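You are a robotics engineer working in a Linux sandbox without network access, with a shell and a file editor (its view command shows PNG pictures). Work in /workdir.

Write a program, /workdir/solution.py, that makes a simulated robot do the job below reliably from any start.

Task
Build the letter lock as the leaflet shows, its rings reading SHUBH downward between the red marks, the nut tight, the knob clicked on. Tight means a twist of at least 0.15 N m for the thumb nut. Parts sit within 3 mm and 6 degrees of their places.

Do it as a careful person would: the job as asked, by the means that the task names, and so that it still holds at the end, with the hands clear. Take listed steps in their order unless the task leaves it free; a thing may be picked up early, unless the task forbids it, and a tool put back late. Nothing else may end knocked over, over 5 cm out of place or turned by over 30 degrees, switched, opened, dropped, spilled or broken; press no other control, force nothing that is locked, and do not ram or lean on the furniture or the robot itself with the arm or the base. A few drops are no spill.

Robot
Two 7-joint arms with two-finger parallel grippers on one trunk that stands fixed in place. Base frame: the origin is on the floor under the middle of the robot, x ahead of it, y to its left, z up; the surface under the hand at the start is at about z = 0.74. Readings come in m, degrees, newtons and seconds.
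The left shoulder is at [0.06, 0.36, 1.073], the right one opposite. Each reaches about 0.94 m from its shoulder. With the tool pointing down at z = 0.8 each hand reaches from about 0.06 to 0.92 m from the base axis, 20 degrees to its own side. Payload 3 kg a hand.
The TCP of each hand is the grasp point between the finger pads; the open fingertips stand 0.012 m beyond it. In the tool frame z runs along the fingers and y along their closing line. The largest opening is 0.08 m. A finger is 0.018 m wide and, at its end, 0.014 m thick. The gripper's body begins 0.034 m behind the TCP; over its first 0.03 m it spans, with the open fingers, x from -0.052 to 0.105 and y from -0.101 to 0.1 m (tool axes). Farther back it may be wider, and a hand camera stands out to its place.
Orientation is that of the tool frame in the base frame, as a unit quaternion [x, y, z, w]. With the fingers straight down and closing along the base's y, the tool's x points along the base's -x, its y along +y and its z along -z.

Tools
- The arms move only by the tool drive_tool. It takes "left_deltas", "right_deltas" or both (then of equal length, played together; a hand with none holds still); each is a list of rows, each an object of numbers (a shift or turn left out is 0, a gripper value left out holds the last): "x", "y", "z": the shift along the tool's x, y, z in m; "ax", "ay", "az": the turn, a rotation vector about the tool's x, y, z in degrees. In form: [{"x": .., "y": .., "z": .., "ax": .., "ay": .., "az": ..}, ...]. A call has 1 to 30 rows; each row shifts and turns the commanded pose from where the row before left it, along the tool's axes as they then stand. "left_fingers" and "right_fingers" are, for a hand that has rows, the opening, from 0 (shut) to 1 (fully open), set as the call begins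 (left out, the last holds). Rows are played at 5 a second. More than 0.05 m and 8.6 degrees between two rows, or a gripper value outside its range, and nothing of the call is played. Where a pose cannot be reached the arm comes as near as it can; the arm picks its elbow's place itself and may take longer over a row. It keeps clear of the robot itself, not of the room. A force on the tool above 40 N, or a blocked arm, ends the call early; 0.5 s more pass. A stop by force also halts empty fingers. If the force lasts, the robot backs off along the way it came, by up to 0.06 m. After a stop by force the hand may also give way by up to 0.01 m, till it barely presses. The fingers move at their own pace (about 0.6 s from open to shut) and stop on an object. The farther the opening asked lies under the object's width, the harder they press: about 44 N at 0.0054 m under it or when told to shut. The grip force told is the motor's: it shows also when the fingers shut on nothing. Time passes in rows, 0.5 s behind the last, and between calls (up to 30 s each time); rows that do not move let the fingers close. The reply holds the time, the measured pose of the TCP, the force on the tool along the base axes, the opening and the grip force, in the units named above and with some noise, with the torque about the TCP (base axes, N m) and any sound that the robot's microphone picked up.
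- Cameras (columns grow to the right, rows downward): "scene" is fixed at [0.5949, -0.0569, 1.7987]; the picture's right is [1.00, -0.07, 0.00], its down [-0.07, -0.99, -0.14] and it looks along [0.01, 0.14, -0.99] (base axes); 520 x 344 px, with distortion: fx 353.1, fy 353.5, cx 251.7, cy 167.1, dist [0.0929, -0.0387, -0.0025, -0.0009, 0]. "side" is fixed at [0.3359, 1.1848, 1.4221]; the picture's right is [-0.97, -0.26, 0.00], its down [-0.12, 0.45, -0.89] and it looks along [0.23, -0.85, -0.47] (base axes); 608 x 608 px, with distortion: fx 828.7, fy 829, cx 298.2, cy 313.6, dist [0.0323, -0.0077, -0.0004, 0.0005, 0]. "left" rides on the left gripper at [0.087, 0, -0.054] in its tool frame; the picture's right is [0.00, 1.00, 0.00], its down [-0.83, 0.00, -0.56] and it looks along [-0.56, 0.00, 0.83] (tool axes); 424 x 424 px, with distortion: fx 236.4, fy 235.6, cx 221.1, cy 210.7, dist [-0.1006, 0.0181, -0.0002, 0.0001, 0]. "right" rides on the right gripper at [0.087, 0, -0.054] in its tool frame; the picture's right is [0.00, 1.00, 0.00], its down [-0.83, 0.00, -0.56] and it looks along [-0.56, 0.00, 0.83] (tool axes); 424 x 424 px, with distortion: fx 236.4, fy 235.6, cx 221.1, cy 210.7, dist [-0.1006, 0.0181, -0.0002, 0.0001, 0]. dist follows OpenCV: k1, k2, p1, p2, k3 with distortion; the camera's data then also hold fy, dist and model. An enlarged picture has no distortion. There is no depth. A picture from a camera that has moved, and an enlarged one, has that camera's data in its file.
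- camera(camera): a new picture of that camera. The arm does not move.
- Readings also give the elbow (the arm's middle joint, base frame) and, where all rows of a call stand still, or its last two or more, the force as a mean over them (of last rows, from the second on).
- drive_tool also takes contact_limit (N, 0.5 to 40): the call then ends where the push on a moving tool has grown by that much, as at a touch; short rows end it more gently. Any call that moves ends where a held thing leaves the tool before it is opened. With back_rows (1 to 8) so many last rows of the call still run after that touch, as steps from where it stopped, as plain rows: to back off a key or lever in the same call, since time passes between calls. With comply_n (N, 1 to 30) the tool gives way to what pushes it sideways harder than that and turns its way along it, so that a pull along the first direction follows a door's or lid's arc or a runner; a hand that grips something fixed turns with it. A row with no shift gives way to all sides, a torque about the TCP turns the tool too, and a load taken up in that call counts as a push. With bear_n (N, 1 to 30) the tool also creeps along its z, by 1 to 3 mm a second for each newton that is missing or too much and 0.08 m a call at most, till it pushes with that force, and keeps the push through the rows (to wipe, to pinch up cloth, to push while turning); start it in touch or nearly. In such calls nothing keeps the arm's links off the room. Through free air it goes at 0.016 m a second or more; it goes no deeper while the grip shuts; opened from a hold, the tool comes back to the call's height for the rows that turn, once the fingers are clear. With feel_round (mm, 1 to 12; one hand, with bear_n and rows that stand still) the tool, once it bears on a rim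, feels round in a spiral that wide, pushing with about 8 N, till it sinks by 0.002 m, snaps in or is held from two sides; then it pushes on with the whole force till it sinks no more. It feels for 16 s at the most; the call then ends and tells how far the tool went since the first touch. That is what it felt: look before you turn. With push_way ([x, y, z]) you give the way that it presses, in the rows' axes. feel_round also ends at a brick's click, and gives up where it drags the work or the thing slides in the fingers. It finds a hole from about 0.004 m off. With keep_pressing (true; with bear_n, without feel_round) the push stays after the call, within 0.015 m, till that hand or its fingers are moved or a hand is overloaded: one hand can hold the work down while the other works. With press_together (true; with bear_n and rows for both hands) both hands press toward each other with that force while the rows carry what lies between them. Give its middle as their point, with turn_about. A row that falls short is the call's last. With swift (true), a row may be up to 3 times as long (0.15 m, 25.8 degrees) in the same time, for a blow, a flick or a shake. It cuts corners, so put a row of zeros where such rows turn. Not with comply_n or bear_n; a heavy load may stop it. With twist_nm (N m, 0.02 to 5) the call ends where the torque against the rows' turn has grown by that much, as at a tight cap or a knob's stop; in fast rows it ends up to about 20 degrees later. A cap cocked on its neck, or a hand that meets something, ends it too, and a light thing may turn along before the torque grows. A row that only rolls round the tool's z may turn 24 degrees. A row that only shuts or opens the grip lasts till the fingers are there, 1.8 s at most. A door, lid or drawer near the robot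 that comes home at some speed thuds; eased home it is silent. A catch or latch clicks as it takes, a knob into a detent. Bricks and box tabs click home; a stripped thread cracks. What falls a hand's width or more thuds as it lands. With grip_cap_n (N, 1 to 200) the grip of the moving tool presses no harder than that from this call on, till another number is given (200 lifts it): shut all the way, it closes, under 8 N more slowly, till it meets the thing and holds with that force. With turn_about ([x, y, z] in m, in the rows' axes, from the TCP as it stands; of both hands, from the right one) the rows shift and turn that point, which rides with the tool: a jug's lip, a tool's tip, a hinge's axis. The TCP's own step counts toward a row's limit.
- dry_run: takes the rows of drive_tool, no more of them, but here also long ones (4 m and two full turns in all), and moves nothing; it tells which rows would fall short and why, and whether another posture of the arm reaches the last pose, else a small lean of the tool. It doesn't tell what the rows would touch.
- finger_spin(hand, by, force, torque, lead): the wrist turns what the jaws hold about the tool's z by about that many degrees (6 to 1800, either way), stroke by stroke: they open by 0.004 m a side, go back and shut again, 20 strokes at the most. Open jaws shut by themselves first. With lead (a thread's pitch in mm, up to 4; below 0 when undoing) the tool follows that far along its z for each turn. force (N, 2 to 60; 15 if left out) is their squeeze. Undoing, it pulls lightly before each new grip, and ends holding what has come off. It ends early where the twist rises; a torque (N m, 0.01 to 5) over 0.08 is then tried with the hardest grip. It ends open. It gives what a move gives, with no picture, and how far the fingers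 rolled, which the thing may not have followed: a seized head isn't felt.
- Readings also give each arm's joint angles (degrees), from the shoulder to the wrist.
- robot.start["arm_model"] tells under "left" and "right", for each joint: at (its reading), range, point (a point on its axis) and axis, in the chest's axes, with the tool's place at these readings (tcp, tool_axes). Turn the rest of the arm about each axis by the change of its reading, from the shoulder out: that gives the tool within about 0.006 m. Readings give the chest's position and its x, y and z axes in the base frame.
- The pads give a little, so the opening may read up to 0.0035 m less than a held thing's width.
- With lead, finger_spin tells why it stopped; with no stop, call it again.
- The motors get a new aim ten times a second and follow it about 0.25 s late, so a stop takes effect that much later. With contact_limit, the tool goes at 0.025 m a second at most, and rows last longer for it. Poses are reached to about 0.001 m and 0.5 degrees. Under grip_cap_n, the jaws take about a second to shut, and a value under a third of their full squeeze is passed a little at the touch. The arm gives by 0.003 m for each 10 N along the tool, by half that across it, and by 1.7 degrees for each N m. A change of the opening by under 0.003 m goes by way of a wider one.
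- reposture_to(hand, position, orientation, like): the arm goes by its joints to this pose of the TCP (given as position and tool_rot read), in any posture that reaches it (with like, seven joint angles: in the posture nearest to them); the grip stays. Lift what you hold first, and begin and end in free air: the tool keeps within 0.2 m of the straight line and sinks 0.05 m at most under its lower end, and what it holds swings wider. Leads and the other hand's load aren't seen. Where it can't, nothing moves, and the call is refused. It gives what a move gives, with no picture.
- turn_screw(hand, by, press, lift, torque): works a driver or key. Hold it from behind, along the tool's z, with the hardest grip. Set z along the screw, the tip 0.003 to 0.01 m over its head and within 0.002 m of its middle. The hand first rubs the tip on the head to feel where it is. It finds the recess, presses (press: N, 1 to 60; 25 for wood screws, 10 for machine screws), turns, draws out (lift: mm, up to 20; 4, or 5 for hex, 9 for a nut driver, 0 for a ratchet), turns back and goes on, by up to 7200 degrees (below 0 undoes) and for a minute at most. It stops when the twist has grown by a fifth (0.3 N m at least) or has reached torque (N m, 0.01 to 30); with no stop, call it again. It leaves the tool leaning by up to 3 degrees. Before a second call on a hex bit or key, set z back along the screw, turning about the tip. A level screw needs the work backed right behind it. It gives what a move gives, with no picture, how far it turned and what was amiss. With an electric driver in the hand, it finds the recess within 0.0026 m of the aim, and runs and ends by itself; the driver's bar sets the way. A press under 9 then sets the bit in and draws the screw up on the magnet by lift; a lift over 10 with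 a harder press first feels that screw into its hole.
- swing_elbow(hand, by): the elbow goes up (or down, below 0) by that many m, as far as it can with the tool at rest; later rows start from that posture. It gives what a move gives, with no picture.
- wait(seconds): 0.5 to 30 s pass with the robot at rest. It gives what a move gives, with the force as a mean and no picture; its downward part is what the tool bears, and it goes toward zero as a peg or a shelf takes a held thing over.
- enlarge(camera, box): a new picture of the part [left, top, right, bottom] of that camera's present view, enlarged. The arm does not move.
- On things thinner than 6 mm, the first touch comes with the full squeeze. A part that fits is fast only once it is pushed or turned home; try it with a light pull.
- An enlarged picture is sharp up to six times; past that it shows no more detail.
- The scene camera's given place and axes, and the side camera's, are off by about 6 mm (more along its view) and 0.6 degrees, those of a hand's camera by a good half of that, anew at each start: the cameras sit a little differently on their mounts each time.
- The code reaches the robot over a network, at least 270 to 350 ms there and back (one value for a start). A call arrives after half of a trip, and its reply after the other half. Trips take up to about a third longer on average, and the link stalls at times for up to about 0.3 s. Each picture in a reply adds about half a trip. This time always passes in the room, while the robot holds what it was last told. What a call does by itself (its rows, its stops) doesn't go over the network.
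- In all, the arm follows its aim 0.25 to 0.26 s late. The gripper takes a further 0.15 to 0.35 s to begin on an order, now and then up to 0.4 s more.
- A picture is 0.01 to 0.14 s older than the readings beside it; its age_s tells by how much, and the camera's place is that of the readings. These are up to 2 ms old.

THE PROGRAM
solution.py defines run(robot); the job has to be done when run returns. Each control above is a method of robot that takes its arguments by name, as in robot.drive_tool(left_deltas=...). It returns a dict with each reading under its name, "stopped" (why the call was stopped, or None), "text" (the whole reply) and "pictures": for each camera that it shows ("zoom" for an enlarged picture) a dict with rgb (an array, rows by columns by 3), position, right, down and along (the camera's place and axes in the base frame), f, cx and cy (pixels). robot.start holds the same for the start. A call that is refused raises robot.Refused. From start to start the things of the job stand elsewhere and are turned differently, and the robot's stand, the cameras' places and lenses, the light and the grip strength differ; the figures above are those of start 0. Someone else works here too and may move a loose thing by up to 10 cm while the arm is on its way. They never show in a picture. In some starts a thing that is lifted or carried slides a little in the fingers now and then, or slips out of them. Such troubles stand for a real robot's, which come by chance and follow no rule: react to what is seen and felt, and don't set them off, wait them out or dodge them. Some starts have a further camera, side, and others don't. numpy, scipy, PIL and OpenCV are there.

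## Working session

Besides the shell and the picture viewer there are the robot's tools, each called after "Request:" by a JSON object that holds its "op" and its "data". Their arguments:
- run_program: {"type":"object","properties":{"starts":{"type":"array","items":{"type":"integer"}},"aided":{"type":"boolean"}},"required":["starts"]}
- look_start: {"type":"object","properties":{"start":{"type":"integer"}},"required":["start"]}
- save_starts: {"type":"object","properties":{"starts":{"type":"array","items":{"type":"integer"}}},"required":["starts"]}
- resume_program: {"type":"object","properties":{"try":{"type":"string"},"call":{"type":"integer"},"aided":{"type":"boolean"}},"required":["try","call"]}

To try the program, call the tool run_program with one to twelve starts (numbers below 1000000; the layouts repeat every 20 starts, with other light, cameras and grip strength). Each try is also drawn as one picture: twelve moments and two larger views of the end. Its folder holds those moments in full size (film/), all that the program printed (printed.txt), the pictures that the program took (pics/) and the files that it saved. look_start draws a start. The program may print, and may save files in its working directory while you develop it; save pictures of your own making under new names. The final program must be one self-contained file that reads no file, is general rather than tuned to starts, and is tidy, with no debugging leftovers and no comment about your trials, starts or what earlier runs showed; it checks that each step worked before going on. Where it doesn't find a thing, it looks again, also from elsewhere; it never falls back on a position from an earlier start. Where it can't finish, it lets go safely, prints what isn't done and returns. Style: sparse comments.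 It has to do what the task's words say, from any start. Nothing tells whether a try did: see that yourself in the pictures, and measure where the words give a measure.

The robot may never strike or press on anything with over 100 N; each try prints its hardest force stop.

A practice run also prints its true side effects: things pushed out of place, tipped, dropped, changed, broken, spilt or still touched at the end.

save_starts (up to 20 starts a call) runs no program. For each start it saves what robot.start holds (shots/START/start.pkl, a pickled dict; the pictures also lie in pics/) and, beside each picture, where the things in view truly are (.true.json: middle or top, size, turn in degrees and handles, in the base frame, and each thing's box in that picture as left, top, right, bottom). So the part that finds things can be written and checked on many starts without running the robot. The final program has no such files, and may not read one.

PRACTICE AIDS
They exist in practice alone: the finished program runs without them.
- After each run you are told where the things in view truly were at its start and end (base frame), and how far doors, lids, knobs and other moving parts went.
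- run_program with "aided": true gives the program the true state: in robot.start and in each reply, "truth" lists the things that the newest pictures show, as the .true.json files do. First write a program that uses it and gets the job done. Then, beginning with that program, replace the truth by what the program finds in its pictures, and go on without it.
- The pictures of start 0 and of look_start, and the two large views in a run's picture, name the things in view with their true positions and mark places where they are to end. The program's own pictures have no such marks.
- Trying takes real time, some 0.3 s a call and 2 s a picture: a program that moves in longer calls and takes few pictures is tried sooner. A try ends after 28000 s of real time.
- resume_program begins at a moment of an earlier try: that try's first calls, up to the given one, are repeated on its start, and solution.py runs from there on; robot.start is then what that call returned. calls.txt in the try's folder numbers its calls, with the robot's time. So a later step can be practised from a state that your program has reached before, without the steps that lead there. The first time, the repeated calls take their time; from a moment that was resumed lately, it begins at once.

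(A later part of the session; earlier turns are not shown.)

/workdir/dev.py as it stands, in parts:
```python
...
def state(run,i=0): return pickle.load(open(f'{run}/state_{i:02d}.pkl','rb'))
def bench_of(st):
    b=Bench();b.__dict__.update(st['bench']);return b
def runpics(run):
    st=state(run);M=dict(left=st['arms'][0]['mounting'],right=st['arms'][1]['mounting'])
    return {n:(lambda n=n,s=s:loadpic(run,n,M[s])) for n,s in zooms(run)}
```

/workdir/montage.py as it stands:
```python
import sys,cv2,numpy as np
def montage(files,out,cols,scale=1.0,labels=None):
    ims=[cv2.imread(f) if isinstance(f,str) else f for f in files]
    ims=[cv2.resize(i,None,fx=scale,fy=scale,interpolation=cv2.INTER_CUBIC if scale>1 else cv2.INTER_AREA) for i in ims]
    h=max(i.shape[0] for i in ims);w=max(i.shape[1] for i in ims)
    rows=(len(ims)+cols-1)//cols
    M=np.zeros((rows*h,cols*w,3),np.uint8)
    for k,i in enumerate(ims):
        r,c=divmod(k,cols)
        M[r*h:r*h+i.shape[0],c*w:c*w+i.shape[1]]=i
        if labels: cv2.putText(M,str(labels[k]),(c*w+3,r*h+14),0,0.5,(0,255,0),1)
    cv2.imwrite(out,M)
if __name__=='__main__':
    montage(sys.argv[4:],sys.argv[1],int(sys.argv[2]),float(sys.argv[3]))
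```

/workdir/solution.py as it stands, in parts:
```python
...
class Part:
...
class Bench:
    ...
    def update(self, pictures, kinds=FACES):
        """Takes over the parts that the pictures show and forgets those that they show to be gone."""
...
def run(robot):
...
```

```bash
cd /workdir && cat > /tmp/m.py <<'E'
import sys; sys.path.insert(0,'/workdir')
from dev import *
from collections import Counter
def one(run):
    P=runpics(run); st=state(run); b=bench_of(st); b.base=Part(*st['base'][0]); b.loose=[]
    b.update([P[n]() for n in list(P)[:10]])
    return run[-3:],dict(sorted(Counter(p.kind for p in b.loose).items()))
if __name__=='__main__':
    from multiprocessing import Pool
    cv2.setNumThreads(1)
    for r in Pool(2).imap(one,sorted(glob.glob('runs/022_*')+glob.glob('runs/021_*'))): print(*r)
E
OMP_NUM_THREADS=1 timeout 400 python3 /tmp/m.py; cmp solution.py final_v18.py && echo same
```

```text
200 {'bar': 1, 'hub': 5, 'nut': 1, 'plate': 1, 'ring': 5, 'spacer': 1}
201 {'bar': 1, 'hub': 5, 'knob': 1, 'nut': 1, 'plate': 1, 'ring': 5, 'spacer': 1}
202 {'bar': 1, 'hub': 5, 'knob': 1, 'nut': 1, 'plate': 1, 'ring': 5, 'spacer': 1}
203 {'bar': 1, 'hub': 5, 'knob': 1, 'nut': 1, 'plate': 1, 'ring': 5, 'spacer': 1}
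204 {'bar': 1, 'hub': 5, 'knob': 1, 'nut': 1, 'plate': 1, 'ring': 5, 'spacer': 1}
205 {'bar': 1, 'hub': 5, 'knob': 1, 'nut': 1, 'plate': 1, 'ring': 5, 'spacer': 1}
206 {'bar': 1, 'hub': 5, 'nut': 1, 'plate': 1, 'ring': 5, 'spacer': 1}
207 {'bar': 1, 'hub': 5, 'knob': 1, 'nut': 1, 'plate': 1, 'ring': 5, 'spacer': 1}
208 {'bar': 1, 'hub': 5, 'knob': 1, 'nut': 1, 'plate': 1, 'ring': 5, 'spacer': 1}
209 {'bar': 1, 'hub': 5, 'knob': 1, 'nut': 1, 'plate': 1, 'ring': 5, 'spacer': 1}
210 {'bar': 1, 'hub': 5, 'knob': 1, 'nut': 1, 'plate': 1, 'ring': 5, 'spacer': 1}
211 {'bar': 1, 'hub': 5, 'knob': 1, 'nut': 1, 'plate': 1, 'ring': 5, 'spacer': 1}
212 {'bar': 1, 'hub': 5, 'knob': 1, 'nut': 1, 'plate': 1, 'ring': 5, 'spacer': 1}
213 {'bar': 1, 'hub': 5, 'knob': 1, 'nut': 1, 'plate': 1, 'ring': 5, 'spacer': 1}
214 {'bar': 1, 'hub': 5, 'knob': 1, 'nut': 1, 'plate': 1, 'ring': 5, 'spacer': 1}
215 {'bar': 1, 'hub': 5, 'knob': 1, 'nut': 1, 'plate': 1, 'ring': 5, 'spacer': 1}
216 {'bar': 1, 'hub': 5, 'knob': 1, 'nut': 1, 'plate': 1, 'ring': 5, 'spacer': 1}
217 {'bar': 1, 'hub': 5, 'knob': 1, 'nut': 1, 'plate': 1, 'ring': 5, 'spacer': 1}
218 {'bar': 1, 'hub': 5, 'knob': 1, 'nut': 1, 'plate': 1, 'ring': 5, 'spacer': 1}
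219 {'bar': 1, 'hub': 5, 'knob': 1, 'nut': 1, 'plate': 1, 'ring': 5, 'spacer': 1}
220 {'bar': 1, 'hub': 5, 'knob': 1, 'nut': 1, 'plate': 1, 'ring': 5, 'spacer': 1}
221 {'bar': 1, 'hub': 5, 'knob': 1, 'nut': 1, 'plate': 1, 'ring': 5, 'spacer': 1}
222 {'bar': 1, 'hub': 5, 'knob': 1, 'nut': 1, 'plate': 1, 'ring': 5, 'spacer': 1}
223 {'bar': 1, 'hub': 5, 'knob': 1, 'nut': 1, 'plate': 1, 'ring': 5, 'spacer': 1}
same
```

```bash
cd /workdir && cmp solution.py final_v18.py && echo same && wc -l solution.py && python3 -c "import ast;ast.parse(open('solution.py').read());print('ok')" && ls runs | tail -5
```

```text
same
1751 solution.py
ok
022_start219
022_start220
022_start221
022_start222
022_start223
```

Request:
{"op": "run_program", "data": {"starts": [112,113,114,115,116,117,118,119,120,121,122,123]}}

```text
start 112: the program ran to its end; ended at 1641 s after 596 calls; force stops 0; side effects: none; picture: runs/023_start112/film.png
truly, at the start (base frame, m): steel hub middle [0.674, 0.063, 0.764], turned -90.0 degrees; letter ring middle [0.665, -0.179, 0.763], turned -68.0 degrees; steel hub middle [0.674, 0.131, 0.764], turned -90.0 degrees; letter ring middle [0.674, -0.265, 0.763], turned 110.0 degrees; steel hub middle [0.674, 0.199, 0.764], turned -90.0 degrees; letter ring middle [0.667, -0.356, 0.763], turned 50.0 degrees; steel hub middle [0.744, 0.097, 0.764], turned -90.0 degrees; letter ring middle [0.749, -0.226, 0.763], turned 40.0 degrees; steel hub middle [0.744, 0.165, 0.764], turned -90.0 degrees; letter ring middle [0.749, -0.304, 0.763], turned -70.0 degrees; copper spacer middle [0.676, 0.263, 0.762], turned -16.0 degrees; shackle bar middle [0.834, -0.202, 0.811], turned -90.0 degrees; end plate middle [0.834, 0.1, 0.771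], turned -90.0 degrees; thumb nut middle [0.834, -0.277, 0.767], turned -90.0 degrees; bar knob middle [0.834, -0.342, 0.771], turned -90.0 degrees; lock spindle middle [0.729, -0.055, 0.812], turned -90.0 degrees
truly, at the end (base frame, m): steel hub middle [0.729, -0.037, 0.778], turned -104.0 degrees; letter ring middle [0.73, -0.037, 0.779], turned -116.0 degrees; steel hub middle [0.73, -0.037, 0.803], turned -90.0 degrees; letter ring middle [0.729, -0.037, 0.791], turned 66.0 degrees; steel hub middle [0.729, -0.036, 0.791], turned -124.0 degrees; letter ring middle [0.73, -0.037, 0.804], turned 156.0 degrees; steel hub middle [0.729, -0.037, 0.816], turned -91.0 degrees; letter ring middle [0.729, -0.037, 0.816], turned -115.0 degrees; steel hub middle [0.729, -0.036, 0.828], turned -89.0 degrees; letter ring middle [0.729, -0.036, 0.829], turned -24.0 degrees; copper spacer middle [0.73, -0.037, 0.838], turned -17.0 degrees; shackle bar middle [0.728, -0.083, 0.813], turned -67.0 degrees; end plate middle [0.729, -0.055, 0.846], turned -92.0 degrees; thumb nut middle [0.729, -0.037, 0.859], turned -114.0 degrees; bar knob middle [0.728, -0.083, 0.864], turned -94.0 degrees
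hub: the hub is no longer where it was seen
The lock is built.

start 113: the program ran to its end; ended at 1648 s after 650 calls; force stops 0; side effects: none; picture: runs/023_start113/film.png
truly, at the start (base frame, m): steel hub middle [0.574, 0.113, 0.764], turned -90.0 degrees; letter ring middle [0.574, -0.137, 0.763], turned -20.0 degrees; steel hub middle [0.574, 0.181, 0.764], turned -90.0 degrees; letter ring middle [0.574, -0.215, 0.763], turned 110.0 degrees; steel hub middle [0.574, 0.249, 0.764], turned -90.0 degrees; letter ring middle [0.574, -0.293, 0.763], turned -130.0 degrees; steel hub middle [0.644, 0.147, 0.764], turned -90.0 degrees; letter ring middle [0.649, -0.176, 0.763], turned 40.0 degrees; steel hub middle [0.644, 0.215, 0.764], turned -90.0 degrees; letter ring middle [0.649, -0.254, 0.763], turned -70.0 degrees; copper spacer middle [0.526, 0.073, 0.762], turned 5.0 degrees; shackle bar middle [0.734, -0.152, 0.811], turned -90.0 degrees; end plate middle [0.734, 0.15, 0.771], turned -90.0 degrees; thumb nut middle [0.734, -0.227, 0.767], turned -90.0 degrees; bar knob middle [0.734, -0.292, 0.771], turned -90.0 degrees; lock spindle middle [0.629, -0.005, 0.812], turned -90.0 degrees
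truly, at the end (base frame, m): steel hub middle [0.629, 0.013, 0.778], turned -91.0 degrees; letter ring middle [0.629, 0.013, 0.779], turned -115.0 degrees; steel hub middle [0.629, 0.013, 0.803], turned -94.0 degrees; letter ring middle [0.629, 0.014, 0.791], turned 67.0 degrees; steel hub middle [0.629, 0.013, 0.791], turned -91.0 degrees; letter ring middle [0.63, 0.014, 0.804], turned 157.0 degrees; steel hub middle [0.63, 0.013, 0.816], turned 109.0 degrees; letter ring middle [0.63, 0.014, 0.816], turned -113.0 degrees; steel hub middle [0.63, 0.013, 0.828], turned -90.0 degrees; letter ring middle [0.63, 0.013, 0.829], turned -24.0 degrees; copper spacer middle [0.629, 0.013, 0.838], turned 5.0 degrees; shackle bar middle [0.629, -0.033, 0.813], turned -93.0 degrees; end plate middle [0.629, -0.005, 0.846], turned -91.0 degrees; thumb nut middle [0.629, 0.013, 0.859], turned -114.0 degrees; bar knob middle [0.629, -0.033, 0.864], turned -90.0 degrees
hub: the hub is no longer where it was seen
The lock is built.

start 114: the program ran to its end; ended at 1670 s after 627 calls; force stops 0; side effects: none; picture: runs/023_start114/film.png
truly, at the start (base frame, m): steel hub middle [0.624, 0.113, 0.764], turned -90.0 degrees; letter ring middle [0.624, -0.137, 0.763], turned -20.0 degrees; steel hub middle [0.624, 0.181, 0.764], turned -90.0 degrees; letter ring middle [0.604, -0.232, 0.763], turned -41.0 degrees; steel hub middle [0.622, 0.269, 0.764], turned 95.0 degrees; letter ring middle [0.632, -0.309, 0.763], turned -131.0 degrees; steel hub middle [0.694, 0.147, 0.764], turned -90.0 degrees; letter ring middle [0.699, -0.176, 0.763], turned 40.0 degrees; steel hub middle [0.694, 0.215, 0.764], turned -90.0 degrees; letter ring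 middle [0.709, -0.274, 0.763], turned -60.0 degrees; copper spacer middle [0.792, 0.354, 0.762], turned -22.0 degrees; shackle bar middle [0.784, -0.152, 0.811], turned -90.0 degrees; end plate middle [0.784, 0.15, 0.771], turned -90.0 degrees; thumb nut middle [0.784, -0.227, 0.767], turned -90.0 degrees; bar knob middle [0.784, -0.292, 0.771], turned -90.0 degrees; lock spindle middle [0.679, -0.005, 0.812], turned -90.0 degrees
truly, at the end (base frame, m): steel hub middle [0.68, 0.013, 0.778], turned -84.0 degrees; letter ring middle [0.68, 0.012, 0.779], turned -113.0 degrees; steel hub middle [0.679, 0.013, 0.791], turned -84.0 degrees; letter ring middle [0.679, 0.014, 0.791], turned 66.0 degrees; steel hub middle [0.679, 0.013, 0.803], turned 96.0 degrees; letter ring middle [0.679, 0.014, 0.804], turned 158.0 degrees; steel hub middle [0.679, 0.014, 0.816], turned -68.0 degrees; letter ring middle [0.68, 0.014, 0.816], turned -113.0 degrees; steel hub middle [0.679, 0.014, 0.828], turned -93.0 degrees; letter ring middle [0.68, 0.013, 0.829], turned -23.0 degrees; copper spacer middle [0.679, 0.013, 0.838], turned -23.0 degrees; shackle bar middle [0.678, -0.033, 0.813], turned -78.0 degrees; end plate middle [0.679, -0.005, 0.846], turned -91.0 degrees; thumb nut middle [0.679, 0.013, 0.859], turned 22.0 degrees; bar knob middle [0.678, -0.033, 0.864], turned -85.0 degrees
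hub: the left arm was stopped: stopped in row 5 (left hand): the held thing left the tool; the commanded pose is now the measured one
The lock is built.

start 115: the program ran to its end; ended at 1643 s after 616 calls; force stops 0; side effects: none; picture: runs/023_start115/film.png
truly, at the start (base frame, m): steel hub middle [0.624, 0.163, 0.764], turned -90.0 degrees; letter ring middle [0.633, -0.089, 0.763], turned -89.0 degrees; steel hub middle [0.624, 0.231, 0.764], turned -90.0 degrees; letter ring middle [0.624, -0.165, 0.763], turned 110.0 degrees; steel hub middle [0.633, 0.317, 0.764], turned -165.0 degrees; letter ring middle [0.624, -0.243, 0.763], turned -130.0 degrees; steel hub middle [0.694, 0.197, 0.764], turned -90.0 degrees; letter ring middle [0.699, -0.126, 0.763], turned 40.0 degrees; steel hub middle [0.694, 0.265, 0.764], turned -90.0 degrees; letter ring middle [0.699, -0.204, 0.763], turned -70.0 degrees; copper spacer middle [0.771, 0.412, 0.762], turned 136.0 degrees; shackle bar middle [0.784, -0.102, 0.811], turned -90.0 degrees; end plate middle [0.784, 0.2, 0.771], turned -90.0 degrees; thumb nut middle [0.784, -0.177, 0.767], turned -90.0 degrees; bar knob middle [0.784, -0.242, 0.771], turned -90.0 degrees; lock spindle middle [0.679, 0.045, 0.812], turned -90.0 degrees
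truly, at the end (base frame, m): steel hub middle [0.679, 0.063, 0.791], turned -88.0 degrees; letter ring middle [0.679, 0.064, 0.779], turned -112.0 degrees; steel hub middle [0.679, 0.064, 0.778], turned -88.0 degrees; letter ring middle [0.68, 0.063, 0.816], turned -112.0 degrees; steel hub middle [0.679, 0.063, 0.803], turned -164.0 degrees; letter ring middle [0.679, 0.063, 0.791], turned 68.0 degrees; steel hub middle [0.679, 0.063, 0.816], turned -67.0 degrees; letter ring middle [0.679, 0.063, 0.804], turned 159.0 degrees; steel hub middle [0.679, 0.063, 0.828], turned -90.0 degrees; letter ring middle [0.679, 0.063, 0.829], turned -21.0 degrees; copper spacer middle [0.679, 0.063, 0.838], turned 136.0 degrees; shackle bar middle [0.679, 0.017, 0.813], turned -74.0 degrees; end plate middle [0.679, 0.045, 0.846], turned -89.0 degrees; thumb nut middle [0.679, 0.063, 0.859], turned -108.0 degrees; bar knob middle [0.679, 0.017, 0.864], turned -77.0 degrees
ring B: the right arm was stopped: stopped in row 4 (right hand): the held thing left the tool; the commanded pose is now the measured one
ring B: the ring is no longer where it was seen
The lock is built.

start 116: the program ran to its end; ended at 1549 s after 584 calls; force stops 0; side effects: none; picture: runs/023_start116/film.png
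truly, at the start (base frame, m): steel hub middle [0.574, 0.213, 0.764], turned -90.0 degrees; letter ring middle [0.574, -0.037, 0.763], turned -20.0 degrees; steel hub middle [0.574, 0.281, 0.764], turned -90.0 degrees; letter ring middle [0.574, -0.115, 0.763], turned 110.0 degrees; steel hub middle [0.573, 0.336, 0.764], turned -123.0 degrees; letter ring middle [0.574, -0.193, 0.763], turned -130.0 degrees; steel hub middle [0.644, 0.247, 0.764], turned -90.0 degrees; letter ring middle [0.649, -0.076, 0.763], turned 40.0 degrees; steel hub middle [0.644, 0.315, 0.764], turned -90.0 degrees; letter ring middle [0.649, -0.154, 0.763], turned -70.0 degrees; copper spacer middle [0.772, 0.273, 0.762], turned -31.0 degrees; shackle bar middle [0.734, -0.052, 0.811], turned -90.0 degrees; end plate middle [0.734, 0.25, 0.771], turned -90.0 degrees; thumb nut middle [0.75, -0.131, 0.767], turned -152.0 degrees; bar knob middle [0.734, -0.192, 0.771], turned -90.0 degrees; lock spindle middle [0.629, 0.095, 0.812], turned -90.0 degrees
truly, at the end (base frame, m): steel hub middle [0.629, 0.114, 0.791], turned -84.0 degrees; letter ring middle [0.63, 0.113, 0.779], turned -113.0 degrees; steel hub middle [0.63, 0.113, 0.778], turned -92.0 degrees; letter ring middle [0.629, 0.114, 0.791], turned 67.0 degrees; steel hub middle [0.63, 0.113, 0.803], turned -123.0 degrees; letter ring middle [0.63, 0.113, 0.804], turned 156.0 degrees; steel hub middle [0.629, 0.113, 0.816], turned -69.0 degrees; letter ring middle [0.629, 0.114, 0.816], turned -113.0 degrees; steel hub middle [0.63, 0.113, 0.828], turned -92.0 degrees; letter ring middle [0.63, 0.113, 0.829], turned -23.0 degrees; copper spacer middle [0.63, 0.113, 0.838], turned -32.0 degrees; shackle bar middle [0.629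, 0.068, 0.813], turned -90.0 degrees; end plate middle [0.629, 0.095, 0.846], turned -92.0 degrees; thumb nut middle [0.63, 0.113, 0.859], turned 164.0 degrees; bar knob middle [0.629, 0.068, 0.864], turned -90.0 degrees
hub: the hub is no longer where it was seen
The lock is built.

start 117: the program ran to its end; ended at 1555 s after 580 calls; force stops 0; side effects: none; picture: runs/023_start117/film.png
truly, at the start (base frame, m): steel hub middle [0.592, 0.103, 0.764], turned -45.0 degrees; letter ring middle [0.574, -0.137, 0.763], turned -20.0 degrees; steel hub middle [0.574, 0.181, 0.764], turned -90.0 degrees; letter ring middle [0.574, -0.215, 0.763], turned 110.0 degrees; steel hub middle [0.574, 0.249, 0.764], turned -90.0 degrees; letter ring middle [0.574, -0.293, 0.763], turned -130.0 degrees; steel hub middle [0.644, 0.147, 0.764], turned -90.0 degrees; letter ring middle [0.649, -0.176, 0.763], turned 40.0 degrees; steel hub middle [0.644, 0.215, 0.764], turned -90.0 degrees; letter ring middle [0.649, -0.254, 0.763], turned -70.0 degrees; copper spacer middle [0.828, -0.053, 0.744], turned 105.0 degrees; shackle bar middle [0.734, -0.152, 0.811], turned -90.0 degrees; end plate middle [0.734, 0.15, 0.771], turned -90.0 degrees; thumb nut middle [0.734, -0.227, 0.767], turned -90.0 degrees; bar knob middle [0.751, -0.277, 0.771], turned 12.0 degrees; lock spindle middle [0.629, -0.005, 0.812], turned -90.0 degrees
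truly, at the end (base frame, m): steel hub middle [0.629, 0.013, 0.778], turned -60.0 degrees; letter ring middle [0.629, 0.013, 0.779], turned -114.0 degrees; steel hub middle [0.629, 0.013, 0.803], turned -91.0 degrees; letter ring middle [0.629, 0.013, 0.804], turned 155.0 degrees; steel hub middle [0.629, 0.014, 0.816], turned -94.0 degrees; letter ring middle [0.63, 0.013, 0.791], turned 65.0 degrees; steel hub middle [0.63, 0.013, 0.828], turned -93.0 degrees; letter ring middle [0.629, 0.014, 0.816], turned -114.0 degrees; steel hub middle [0.629, 0.013, 0.791], turned -91.0 degrees; letter ring middle [0.63, 0.013, 0.829], turned -26.0 degrees; copper spacer middle [0.629, 0.013, 0.838], turned 68.0 degrees; shackle bar middle [0.628, -0.032, 0.813], turned -90.0 degrees; end plate middle [0.629, -0.005, 0.846], turned -92.0 degrees; thumb nut middle [0.629, 0.013, 0.859], turned -118.0 degrees; bar knob middle [0.628, -0.032, 0.864], turned 11.0 degrees
The lock is built.

start 118: the program ran to its end; ended at 1796 s after 659 calls; force stops 0; side effects: none; picture: runs/023_start118/film.png
truly, at the start (base frame, m): steel hub middle [0.606, 0.219, 0.764], turned 140.0 degrees; letter ring middle [0.624, -0.037, 0.763], turned -20.0 degrees; steel hub middle [0.624, 0.281, 0.764], turned -90.0 degrees; letter ring middle [0.624, -0.115, 0.763], turned 110.0 degrees; steel hub middle [0.624, 0.349, 0.764], turned -90.0 degrees; letter ring middle [0.62, -0.209, 0.763], turned 105.0 degrees; steel hub middle [0.694, 0.247, 0.764], turned -90.0 degrees; letter ring middle [0.699, -0.076, 0.763], turned 40.0 degrees; steel hub middle [0.694, 0.315, 0.764], turned -90.0 degrees; letter ring middle [0.699, -0.154, 0.763], turned -70.0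 degrees; copper spacer middle [0.805, 0.045, 0.762], turned -114.0 degrees; shackle bar middle [0.784, -0.052, 0.811], turned -90.0 degrees; end plate middle [0.784, 0.25, 0.771], turned -90.0 degrees; thumb nut middle [0.784, -0.127, 0.767], turned -90.0 degrees; bar knob middle [0.784, -0.192, 0.771], turned -90.0 degrees
truly, at the end (base frame, m): steel hub middle [0.679, 0.113, 0.778], turned 150.0 degrees; letter ring middle [0.679, 0.113, 0.779], turned -112.0 degrees; steel hub middle [0.679, 0.113, 0.816], turned -91.0 degrees; letter ring middle [0.679, 0.113, 0.791], turned 69.0 degrees; steel hub middle [0.679, 0.114, 0.791], turned -89.0 degrees; letter ring middle [0.679, 0.113, 0.804], turned 159.0 degrees; steel hub middle [0.68, 0.113, 0.803], turned -91.0 degrees; letter ring middle [0.679, 0.112, 0.816], turned -113.0 degrees; steel hub middle [0.679, 0.114, 0.828], turned -89.0 degrees; letter ring middle [0.68, 0.113, 0.829], turned -22.0 degrees; copper spacer middle [0.679, 0.113, 0.838], turned -179.0 degrees; shackle bar middle [0.678, 0.067, 0.813], turned -74.0 degrees; end plate middle [0.678, 0.096, 0.846], turned -92.0 degrees; thumb nut middle [0.679, 0.113, 0.859], turned -119.0 degrees; bar knob middle [0.678, 0.067, 0.864], turned -65.0 degrees
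hub: the hub is no longer where it was seen
The lock is built.

start 119: the program ran to its end; ended at 1751 s after 654 calls; force stops 0; side effects: none; picture: runs/023_start119/film.png
truly, at the start (base frame, m): steel hub middle [0.674, 0.013, 0.764], turned -90.0 degrees; letter ring middle [0.674, -0.237, 0.763], turned -20.0 degrees; steel hub middle [0.663, 0.089, 0.764], turned -6.0 degrees; letter ring middle [0.674, -0.315, 0.763], turned 110.0 degrees; steel hub middle [0.673, 0.165, 0.764], turned -28.0 degrees; letter ring middle [0.674, -0.393, 0.763], turned -130.0 degrees; steel hub middle [0.744, 0.047, 0.764], turned -90.0 degrees; letter ring middle [0.749, -0.276, 0.763], turned 40.0 degrees; steel hub middle [0.744, 0.115, 0.764], turned -90.0 degrees; letter ring middle [0.749, -0.354, 0.763], turned -70.0 degrees; copper spacer middle [0.567, 0.125, 0.744], turned -80.0 degrees; shackle bar middle [0.834, -0.252, 0.811], turned -90.0 degrees; end plate middle [0.834, 0.05, 0.771], turned -90.0 degrees; thumb nut middle [0.834, -0.327, 0.767], turned -90.0 degrees; bar knob middle [0.834, -0.392, 0.771], turned -90.0 degrees; lock spindle middle [0.729, -0.105, 0.812], turned -90.0 degrees
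truly, at the end (base frame, m): steel hub middle [0.73, -0.086, 0.778], turned -97.0 degrees; letter ring middle [0.73, -0.086, 0.779], turned -112.0 degrees; steel hub middle [0.73, -0.087, 0.803], turned -12.0 degrees; letter ring middle [0.73, -0.086, 0.791], turned 68.0 degrees; steel hub middle [0.73, -0.086, 0.816], turned -27.0 degrees; letter ring middle [0.73, -0.086, 0.804], turned 156.0 degrees; steel hub middle [0.73, -0.086, 0.828], turned -104.0 degrees; letter ring middle [0.73, -0.087, 0.816], turned -111.0 degrees; steel hub middle [0.73, -0.086, 0.791], turned -120.0 degrees; letter ring middle [0.73, -0.086, 0.829], turned -22.0 degrees; copper spacer middle [0.73, -0.086, 0.838], turned -71.0 degrees; shackle bar middle [0.729, -0.132, 0.813], turned -60.0 degrees; end plate middle [0.73, -0.104, 0.846], turned -91.0 degrees; thumb nut middle [0.73, -0.086, 0.859], turned -111.0 degrees; bar knob middle [0.729, -0.132, 0.864], turned -94.0 degrees
hub: the hub is no longer where it was seen
The lock is built.

start 120: the program ran to its end; ended at 1625 s after 615 calls; force stops 0; side effects: none; picture: runs/023_start120/film.png
truly, at the start (base frame, m): steel hub middle [0.564, 0.2, 0.764], turned 131.0 degrees; letter ring middle [0.574, -0.037, 0.763], turned -20.0 degrees; steel hub middle [0.574, 0.281, 0.764], turned -90.0 degrees; letter ring middle [0.574, -0.115, 0.763], turned 110.0 degrees; steel hub middle [0.574, 0.349, 0.764], turned -90.0 degrees; letter ring middle [0.574, -0.193, 0.763], turned -130.0 degrees; steel hub middle [0.629, 0.236, 0.764], turned -122.0 degrees; letter ring middle [0.649, -0.076, 0.763], turned 40.0 degrees; steel hub middle [0.637, 0.306, 0.764], turned 150.0 degrees; letter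 ring middle [0.649, -0.154, 0.763], turned -70.0 degrees; copper spacer middle [0.464, 0.38, 0.744], turned 6.0 degrees; shackle bar middle [0.734, -0.052, 0.811], turned -90.0 degrees; end plate middle [0.734, 0.25, 0.771], turned -90.0 degrees; thumb nut middle [0.717, -0.112, 0.767], turned 77.0 degrees; bar knob middle [0.734, -0.192, 0.771], turned -90.0 degrees; lock spindle middle [0.629, 0.095, 0.812], turned -90.0 degrees
truly, at the end (base frame, m): steel hub middle [0.629, 0.112, 0.778], turned 129.0 degrees; letter ring middle [0.629, 0.113, 0.791], turned 67.0 degrees; steel hub middle [0.629, 0.112, 0.791], turned -89.0 degrees; letter ring middle [0.63, 0.112, 0.779], turned -114.0 degrees; steel hub middle [0.629, 0.113, 0.803], turned -89.0 degrees; letter ring middle [0.629, 0.113, 0.829], turned -23.0 degrees; steel hub middle [0.63, 0.113, 0.816], turned -99.0 degrees; letter ring middle [0.63, 0.113, 0.804], turned 157.0 degrees; steel hub middle [0.629, 0.113, 0.828], turned 151.0 degrees; letter ring middle [0.629, 0.112, 0.816], turned -117.0 degrees; copper spacer middle [0.629, 0.113, 0.838], turned 115.0 degrees; shackle bar middle [0.629, 0.067, 0.813], turned -93.0 degrees; end plate middle [0.629, 0.095, 0.846], turned -91.0 degrees; thumb nut middle [0.629, 0.113, 0.859], turned 54.0 degrees; bar knob middle [0.629, 0.067, 0.864], turned -91.0 degrees
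The lock is built.

start 121: the program ran to its end; ended at 1688 s after 603 calls; force stops 0; side effects: none; picture: runs/023_start121/film.png
truly, at the start (base frame, m): steel hub middle [0.674, 0.063, 0.764], turned -90.0 degrees; letter ring middle [0.661, -0.19, 0.763], turned -79.0 degrees; steel hub middle [0.674, 0.131, 0.764], turned -90.0 degrees; letter ring middle [0.674, -0.265, 0.763], turned 110.0 degrees; steel hub middle [0.674, 0.199, 0.764], turned -90.0 degrees; letter ring middle [0.674, -0.343, 0.763], turned -130.0 degrees; steel hub middle [0.743, 0.11, 0.764], turned 95.0 degrees; letter ring middle [0.749, -0.226, 0.763], turned 40.0 degrees; steel hub middle [0.744, 0.165, 0.764], turned -90.0 degrees; letter ring middle [0.749, -0.304, 0.763], turned -70.0 degrees; copper spacer middle [0.805, 0.18, 0.762], turned 29.0 degrees; shackle bar middle [0.834, -0.202, 0.811], turned -90.0 degrees; end plate middle [0.834, 0.1, 0.771], turned -90.0 degrees; thumb nut middle [0.834, -0.277, 0.767], turned -90.0 degrees; bar knob middle [0.832, -0.322, 0.771], turned 170.0 degrees; lock spindle middle [0.729, -0.055, 0.812], turned -90.0 degrees
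truly, at the end (base frame, m): steel hub middle [0.73, -0.036, 0.778], turned -102.0 degrees; letter ring middle [0.73, -0.036, 0.779], turned -114.0 degrees; steel hub middle [0.729, -0.036, 0.791], turned -113.0 degrees; letter ring middle [0.73, -0.035, 0.791], turned 67.0 degrees; steel hub middle [0.73, -0.036, 0.803], turned -92.0 degrees; letter ring middle [0.731, -0.037, 0.804], turned 159.0 degrees; steel hub middle [0.73, -0.036, 0.816], turned 91.0 degrees; letter ring middle [0.73, -0.036, 0.816], turned -112.0 degrees; steel hub middle [0.729, -0.036, 0.828], turned -97.0 degrees; letter ring middle [0.73, -0.037, 0.829], turned -22.0 degrees; copper spacer middle [0.729, -0.036, 0.838], turned 11.0 degrees; shackle bar middle [0.729, -0.082, 0.813], turned -70.0 degrees; end plate middle [0.729, -0.054, 0.846], turned -92.0 degrees; thumb nut middle [0.73, -0.036, 0.859], turned -114.0 degrees; bar knob middle [0.729, -0.082, 0.864], turned 170.0 degrees
The lock is built.

start 122: the program ran to its end; ended at 1601 s after 623 calls; force stops 0; side effects: none; picture: runs/023_start122/film.png
truly, at the start (base frame, m): steel hub middle [0.574, 0.163, 0.764], turned -90.0 degrees; letter ring middle [0.574, -0.087, 0.763], turned -20.0 degrees; steel hub middle [0.567, 0.225, 0.764], turned -2.0 degrees; letter ring middle [0.574, -0.165, 0.763], turned 110.0 degrees; steel hub middle [0.578, 0.284, 0.764], turned 11.0 degrees; letter ring middle [0.574, -0.243, 0.763], turned -130.0 degrees; steel hub middle [0.643, 0.21, 0.764], turned -27.0 degrees; letter ring middle [0.649, -0.126, 0.763], turned 40.0 degrees; steel hub middle [0.644, 0.265, 0.764], turned -90.0 degrees; letter ring middle [0.649, -0.204, 0.763], turned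 -70.0 degrees; copper spacer middle [0.772, 0.178, 0.762], turned 4.0 degrees; shackle bar middle [0.734, -0.102, 0.811], turned -90.0 degrees; end plate middle [0.734, 0.2, 0.771], turned -90.0 degrees; thumb nut middle [0.717, -0.173, 0.767], turned -11.0 degrees; bar knob middle [0.734, -0.242, 0.771], turned -90.0 degrees; lock spindle middle [0.629, 0.045, 0.812], turned -90.0 degrees
truly, at the end (base frame, m): steel hub middle [0.63, 0.063, 0.791], turned -95.0 degrees; letter ring middle [0.63, 0.063, 0.779], turned -115.0 degrees; steel hub middle [0.629, 0.063, 0.803], turned -10.0 degrees; letter ring middle [0.63, 0.063, 0.791], turned 67.0 degrees; steel hub middle [0.629, 0.063, 0.778], turned 11.0 degrees; letter ring middle [0.63, 0.063, 0.829], turned -24.0 degrees; steel hub middle [0.63, 0.063, 0.828], turned -28.0 degrees; letter ring middle [0.629, 0.063, 0.804], turned 158.0 degrees; steel hub middle [0.629, 0.063, 0.816], turned -92.0 degrees; letter ring middle [0.63, 0.063, 0.816], turned -114.0 degrees; copper spacer middle [0.629, 0.063, 0.838], turned 4.0 degrees; shackle bar middle [0.629, 0.017, 0.813], turned -91.0 degrees; end plate middle [0.629, 0.045, 0.846], turned -90.0 degrees; thumb nut middle [0.629, 0.063, 0.859], turned -31.0 degrees; bar knob middle [0.629, 0.017, 0.864], turned -89.0 degrees
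hub: the hub is no longer where it was seen
The lock is built.

start 123: the program ran to its end; ended at 1503 s after 576 calls; force stops 0; side effects: none; picture: runs/023_start123/film.png
truly, at the start (base frame, m): steel hub middle [0.574, 0.113, 0.764], turned -90.0 degrees; letter ring middle [0.574, -0.137, 0.763], turned -20.0 degrees; steel hub middle [0.557, 0.175, 0.764], turned 154.0 degrees; letter ring middle [0.56, -0.213, 0.763], turned -50.0 degrees; steel hub middle [0.574, 0.249, 0.764], turned -90.0 degrees; letter ring middle [0.574, -0.293, 0.763], turned -130.0 degrees; steel hub middle [0.644, 0.147, 0.764], turned -90.0 degrees; letter ring middle [0.649, -0.176, 0.763], turned 40.0 degrees; steel hub middle [0.638, 0.195, 0.764], turned 96.0 degrees; letter ring middle [0.649, -0.254, 0.763], turned -70.0 degrees; copper spacer middle [0.572, 0.003, 0.762], turned -44.0 degrees; shackle bar middle [0.734, -0.152, 0.811], turned -90.0 degrees; end plate middle [0.734, 0.15, 0.771], turned -90.0 degrees; thumb nut middle [0.734, -0.227, 0.767], turned -90.0 degrees; bar knob middle [0.734, -0.292, 0.771], turned -90.0 degrees; lock spindle middle [0.629, -0.005, 0.812], turned -90.0 degrees
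truly, at the end (base frame, m): steel hub middle [0.63, 0.014, 0.791], turned -90.0 degrees; letter ring middle [0.63, 0.013, 0.779], turned -114.0 degrees; steel hub middle [0.63, 0.014, 0.816], turned 153.0 degrees; letter ring middle [0.629, 0.014, 0.804], turned 156.0 degrees; steel hub middle [0.629, 0.013, 0.803], turned -92.0 degrees; letter ring middle [0.63, 0.013, 0.791], turned 66.0 degrees; steel hub middle [0.63, 0.014, 0.778], turned -90.0 degrees; letter ring middle [0.63, 0.014, 0.829], turned -23.0 degrees; steel hub middle [0.63, 0.014, 0.828], turned 96.0 degrees; letter ring middle [0.631, 0.014, 0.816], turned -114.0 degrees; copper spacer middle [0.629, 0.014, 0.838], turned -74.0 degrees; shackle bar middle [0.629, -0.032, 0.813], turned -90.0 degrees; end plate middle [0.629, -0.004, 0.846], turned -91.0 degrees; thumb nut middle [0.63, 0.014, 0.859], turned -113.0 degrees; bar knob middle [0.629, -0.032, 0.864], turned -89.0 degrees
The lock is built.
```

```bash
cd /workdir && cmp solution.py final_v18.py && echo same && for s in $(seq 112 123); do echo "== $s"; cat runs/023_start$s/printed.txt | cut -c1-200; done; ls runs/023_start112 runs/023_start112/film; grep -n -i "#D\|start [0-9]\|open(\|imwrite\|pickle\|truth" solution.py | head; grep -c "#" solution.py
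```

```text
same
== 112
hub: the hub is no longer where it was seen
The lock is built.
== 113
hub: the hub is no longer where it was seen
The lock is built.
== 114
hub: the left arm was stopped: stopped in row 5 (left hand): the held thing left the tool; the commanded pose is now the measured one
The lock is built.
== 115
ring B: the right arm was stopped: stopped in row 4 (right hand): the held thing left the tool; the commanded pose is now the measured one
ring B: the ring is no longer where it was seen
The lock is built.
== 116
hub: the hub is no longer where it was seen
The lock is built.
== 117
The lock is built.
== 118
hub: the hub is no longer where it was seen
The lock is built.
== 119
hub: the hub is no longer where it was seen
The lock is built.
== 120
The lock is built.
== 121
The lock is built.
== 122
hub: the hub is no longer where it was seen
The lock is built.
== 123
The lock is built.
runs/023_start112:
calls.txt
film
film.png
pics
printed.txt
solution.py

runs/023_start112/film:
00_0s.png
01_36s.png
02_98s.png
03_166s.png
04_233s.png
05_367s.png
06_512s.png
07_787s.png
08_928s.png
09_1089s.png
10_1380s.png
11_1641s.png
11
```

View /workdir/runs/023_start115/film.png

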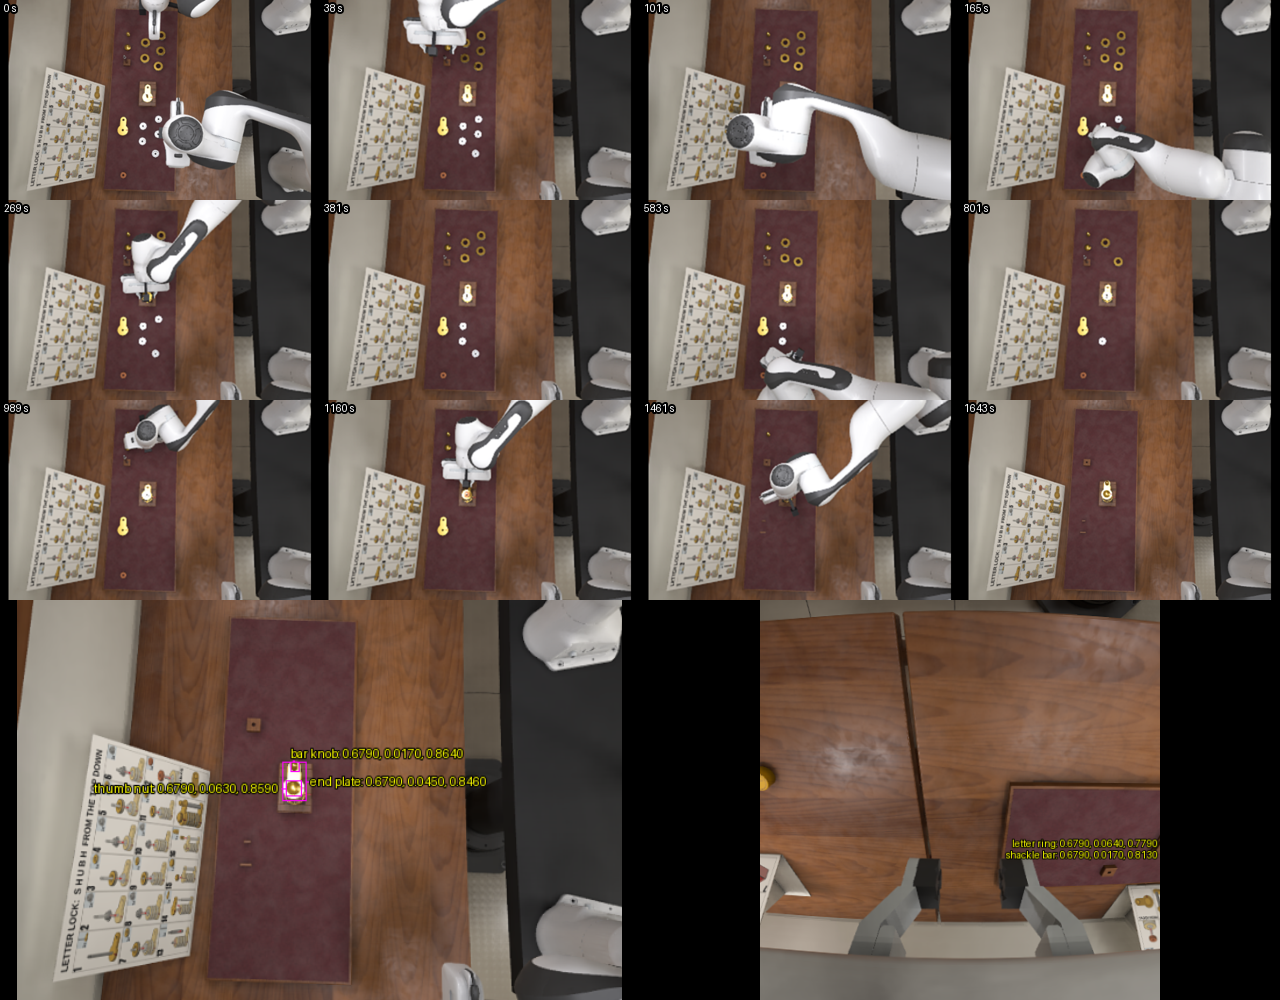

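```bash
cd /workdir && head -c 1500 runs/023_start114/calls.txt; echo; echo ...; tail -n 45 runs/023_start114/calls.txt | cut -c1-260; for s in $(seq 112 123); do f=runs/023_start$s/calls.txt; echo "$s left:$(grep -c -i 'left the tool' $f) thud:$(grep -c -i thud $f) click:$(grep -c -i click $f) crack:$(grep -c -i crack $f) spin:$(grep -c finger_spin $f)"; done; grep -n "#" solution.py
```

```text
1 3.0 s drive_tool
2 5.8 s drive_tool
3 7.0 s drive_tool
4 10.6 s drive_tool
5 11.0 s enlarge
6 14.9 s drive_tool
7 15.3 s enlarge
8 18.0 s drive_tool
9 18.5 s enlarge
10 21.9 s drive_tool
11 22.3 s enlarge
12 27.1 s drive_tool
13 32.1 s drive_tool
14 33.3 s drive_tool
15 33.6 s enlarge
16 37.6 s drive_tool
17 37.9 s enlarge
18 40.9 s drive_tool
19 41.2 s enlarge
20 44.6 s drive_tool
21 44.9 s enlarge
22 47.4 s drive_tool
23 48.6 s drive_tool
24 48.9 s enlarge
25 52.5 s drive_tool
26 52.9 s enlarge
27 62.4 s drive_tool
28 62.7 s enlarge
29 65.3 s drive_tool
30 65.7 s enlarge
31 70.5 s drive_tool
32 70.8 s enlarge
33 74.7 s drive_tool
34 75.0 s enlarge
35 78.7 s drive_tool
36 79.0 s enlarge
37 82.5 s drive_tool
38 82.8 s enlarge
39 85.7 s drive_tool
40 86.0 s enlarge
41 90.2 s drive_tool
42 93.6 s drive_tool
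43 93.9 s enlarge
44 96.7 s drive_tool
45 97.0 s enlarge
46 100.4 s drive_tool
47 100.7 s enlarge
48 104.5 s drive_tool
49 104.8 s enlarge
50 108.7 s drive_tool
51 109.0 s enlarge
52 112.2 s drive_tool
53 112.5 s enlarge
54 114.7 s drive_tool
55 115.9 s drive_tool
56 116.3 s enlarge
57 137.2 s drive_tool
58 141.8 s drive_tool
59 143.1 s drive_tool
60 143.4 s enlarge
61 148.2 s drive_tool
62 149.4 s drive_tool
63 149.7 s enlarge
64 154.8 s drive_tool
65 158.8 s drive_tool
66 160.0 s drive_tool
67 160.3 s enlarge
68 164.6 s drive_tool
69 164.9 s enlarge
70 171.0 s drive_tool
71 172.3 s drive_tool
72 174.3 s drive_tool
73 174.6 s enlarge
74 176.8 s drive_tool
75 178.6 s drive
...
583 1569.1 s drive_tool
584 1570.9 s drive_tool
585 1573.1 s drive_tool
586 1574.9 s drive_tool
587 1577.3 s drive_tool
588 1578.7 s drive_tool
589 1580.9 s drive_tool
590 1582.5 s drive_tool
591 1583.5 s drive_tool
592 1587.4 s drive_tool
593 1587.7 s enlarge
594 1592.8 s drive_tool
595 1596.9 s drive_tool
596 1597.2 s enlarge
597 1602.8 s drive_tool
598 1603.1 s enlarge
599 1610.6 s drive_tool
600 1612.0 s drive_tool
601 1614.0 s drive_tool
602 1614.3 s enlarge
603 1616.5 s drive_tool
604 1618.3 s drive_tool
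605 1620.3 s drive_tool
606 1622.5 s drive_tool
607 1624.9 s drive_tool
608 1626.9 s drive_tool
609 1628.7 s drive_tool
610 1631.7 s drive_tool
611 1632.0 s enlarge
612 1633.4 s drive_tool
613 1634.6 s drive_tool
614 1636.0 s drive_tool
615 1637.6 s drive_tool
616 1639.6 s drive_tool
617 1641.8 s drive_tool
618 1646.0 s drive_tool
619 1649.0 s drive_tool
620 1650.9 s drive_tool
621 1653.0 s drive_tool
622 1655.4 s drive_tool
623 1657.0 s drive_tool
624 1658.1 s drive_tool
625 1663.9 s drive_tool
626 1664.2 s enlarge
627 1669.5 s drive_tool
112 left:0 thud:0 click:0 crack:0 spin:7
113 left:0 thud:0 click:0 crack:0 spin:6
114 left:0 thud:0 click:0 crack:0 spin:8
115 left:0 thud:0 click:0 crack:0 spin:7
116 left:0 thud:0 click:0 crack:0 spin:8
117 left:0 thud:0 click:0 crack:0 spin:7
118 left:0 thud:0 click:0 crack:0 spin:9
119 left:0 thud:0 click:0 crack:0 spin:6
120 left:0 thud:0 click:0 crack:0 spin:7
121 left:0 thud:0 click:0 crack:0 spin:8
122 left:0 thud:0 click:0 crack:0 spin:7
123 left:0 thud:0 click:0 crack:0 spin:7
16:CLEARANCE = 0.125  # above the mat, the hands pass over everything
18:SPARE = 0.012  # how much wider than a part the fingers open
414:# Metal of each part, with the radius and height (mm) of a circle on which it shows.
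417:# The edge support that a part has in plain view.
421:# The letters round a ring, anticlockwise from above, as strokes in mm.
995:            if old.kind == "bar" and not old.doubted:  # It mirrors the mat and is easily missed.
1078:# A part's first grip is the one with which it is mounted.
1225:        # Set down behind a round top, the fingertips push the part on even as they slide off it.
1241:# Each new search looks from another side, in case of glare.
1583:        # The fingers centre the part, so an offset across them is the camera's error.
1638:        if resisted:  # It has started askew.
```

```bash
cd /workdir && grep -n "def " solution.py | sed -n 1,200p | tail -60; ls runs/023_start114/pics | tail -12
```

```text
1030:        def room(cloud):
1036:    def free_spots(self, part):
1053:    def __init__(self, width, height, room, along=0, yaws=range(-180, 180, 5)):
1058:    def hold(self, part, yaw, lean):
1068:    def takes(self, part, hold):
1088:    def __init__(self, arm, part, grip, hold, cost, goal=None):
1092:    def tool(self):
1096:    def lean(self):
1101:    def __init__(self, bench, arms):
1104:    def costs(self, tools, opening, ignored=None):
1120:    def direct(self, part, step, ignored=None):
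1139:    def picks(self, part):
1152:    def spots(self, part, step):
1159:    def rest(self, plan, spots):
1173:    def handovers(self, plan):
1181:        def effort(arm, hold):
1199:    def relay(self, part, spots):
1214:    def drag(self, part, shift):
1248:    def __init__(self, kind, height, mouth=TIP_HEIGHT, along=0.0, letter=None, leans=LEANS, forced=0.0):
1252:    def __str__(self):
1256:def leaflet():
1268:    def __init__(self, bench, arms):
1273:    def demand(self):
1277:    def use(self, arm):
1285:    def overview(self, place, distance=0.30, half=0.125, **options):
1290:    def side_view(self, arm, place, half, round_by=0, distance=0.19):
1295:    def survey(self, xs, ys):
1303:    def map_parts(self, views, kinds=FACES):
1306:    def calibrate(self, arm):
1326:    def find_base(self):
1341:    def prepare(self, survey):
1353:    def locate(self, step, astray):
1368:    def find_known(self, step):
1369:        def rank(part):
1386:    def find_astray(self, step, views):
1410:    def examine(self, arm, part, above, letter):
1428:    def seated(self, step):
1444:    def __init__(self, robot):
1452:    def take(self, plan):
1473:    def grip(plan, frame, way):
1486:    def lift(self, arm):
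1489:    def release(self, arm):
1493:    def put_down(self, arm, goal):
1504:    def meet(giver, options):
1516:    def hand_over(self, giver, options):
1533:    def drag(self, part):
1546:    def relay(self, part, step):
1563:    def check_hold(arm, picture):
1568:        def behind_hand(points):
1589:    def lower(arm, tool, depth):
1608:    def mount(self, arm, step, seat):
1628:    def screw(arm, seat):
1648:    def click(arm):
1659:    def advance(self, step, part, on_seat):
1677:    def recover(self, step):
1690:    def fit(self, step):
1715:    def is_done(step, frame, seat, fast, tolerance):
1720:    def prepare(self):
1729:    def finish(self):
1741:def run(robot):
653_zoom.json
653_zoom.png
656_zoom.json
656_zoom.png
658_zoom.json
658_zoom.png
662_zoom.json
662_zoom.png
672_zoom.json
672_zoom.png
687_zoom.json
687_zoom.png
```

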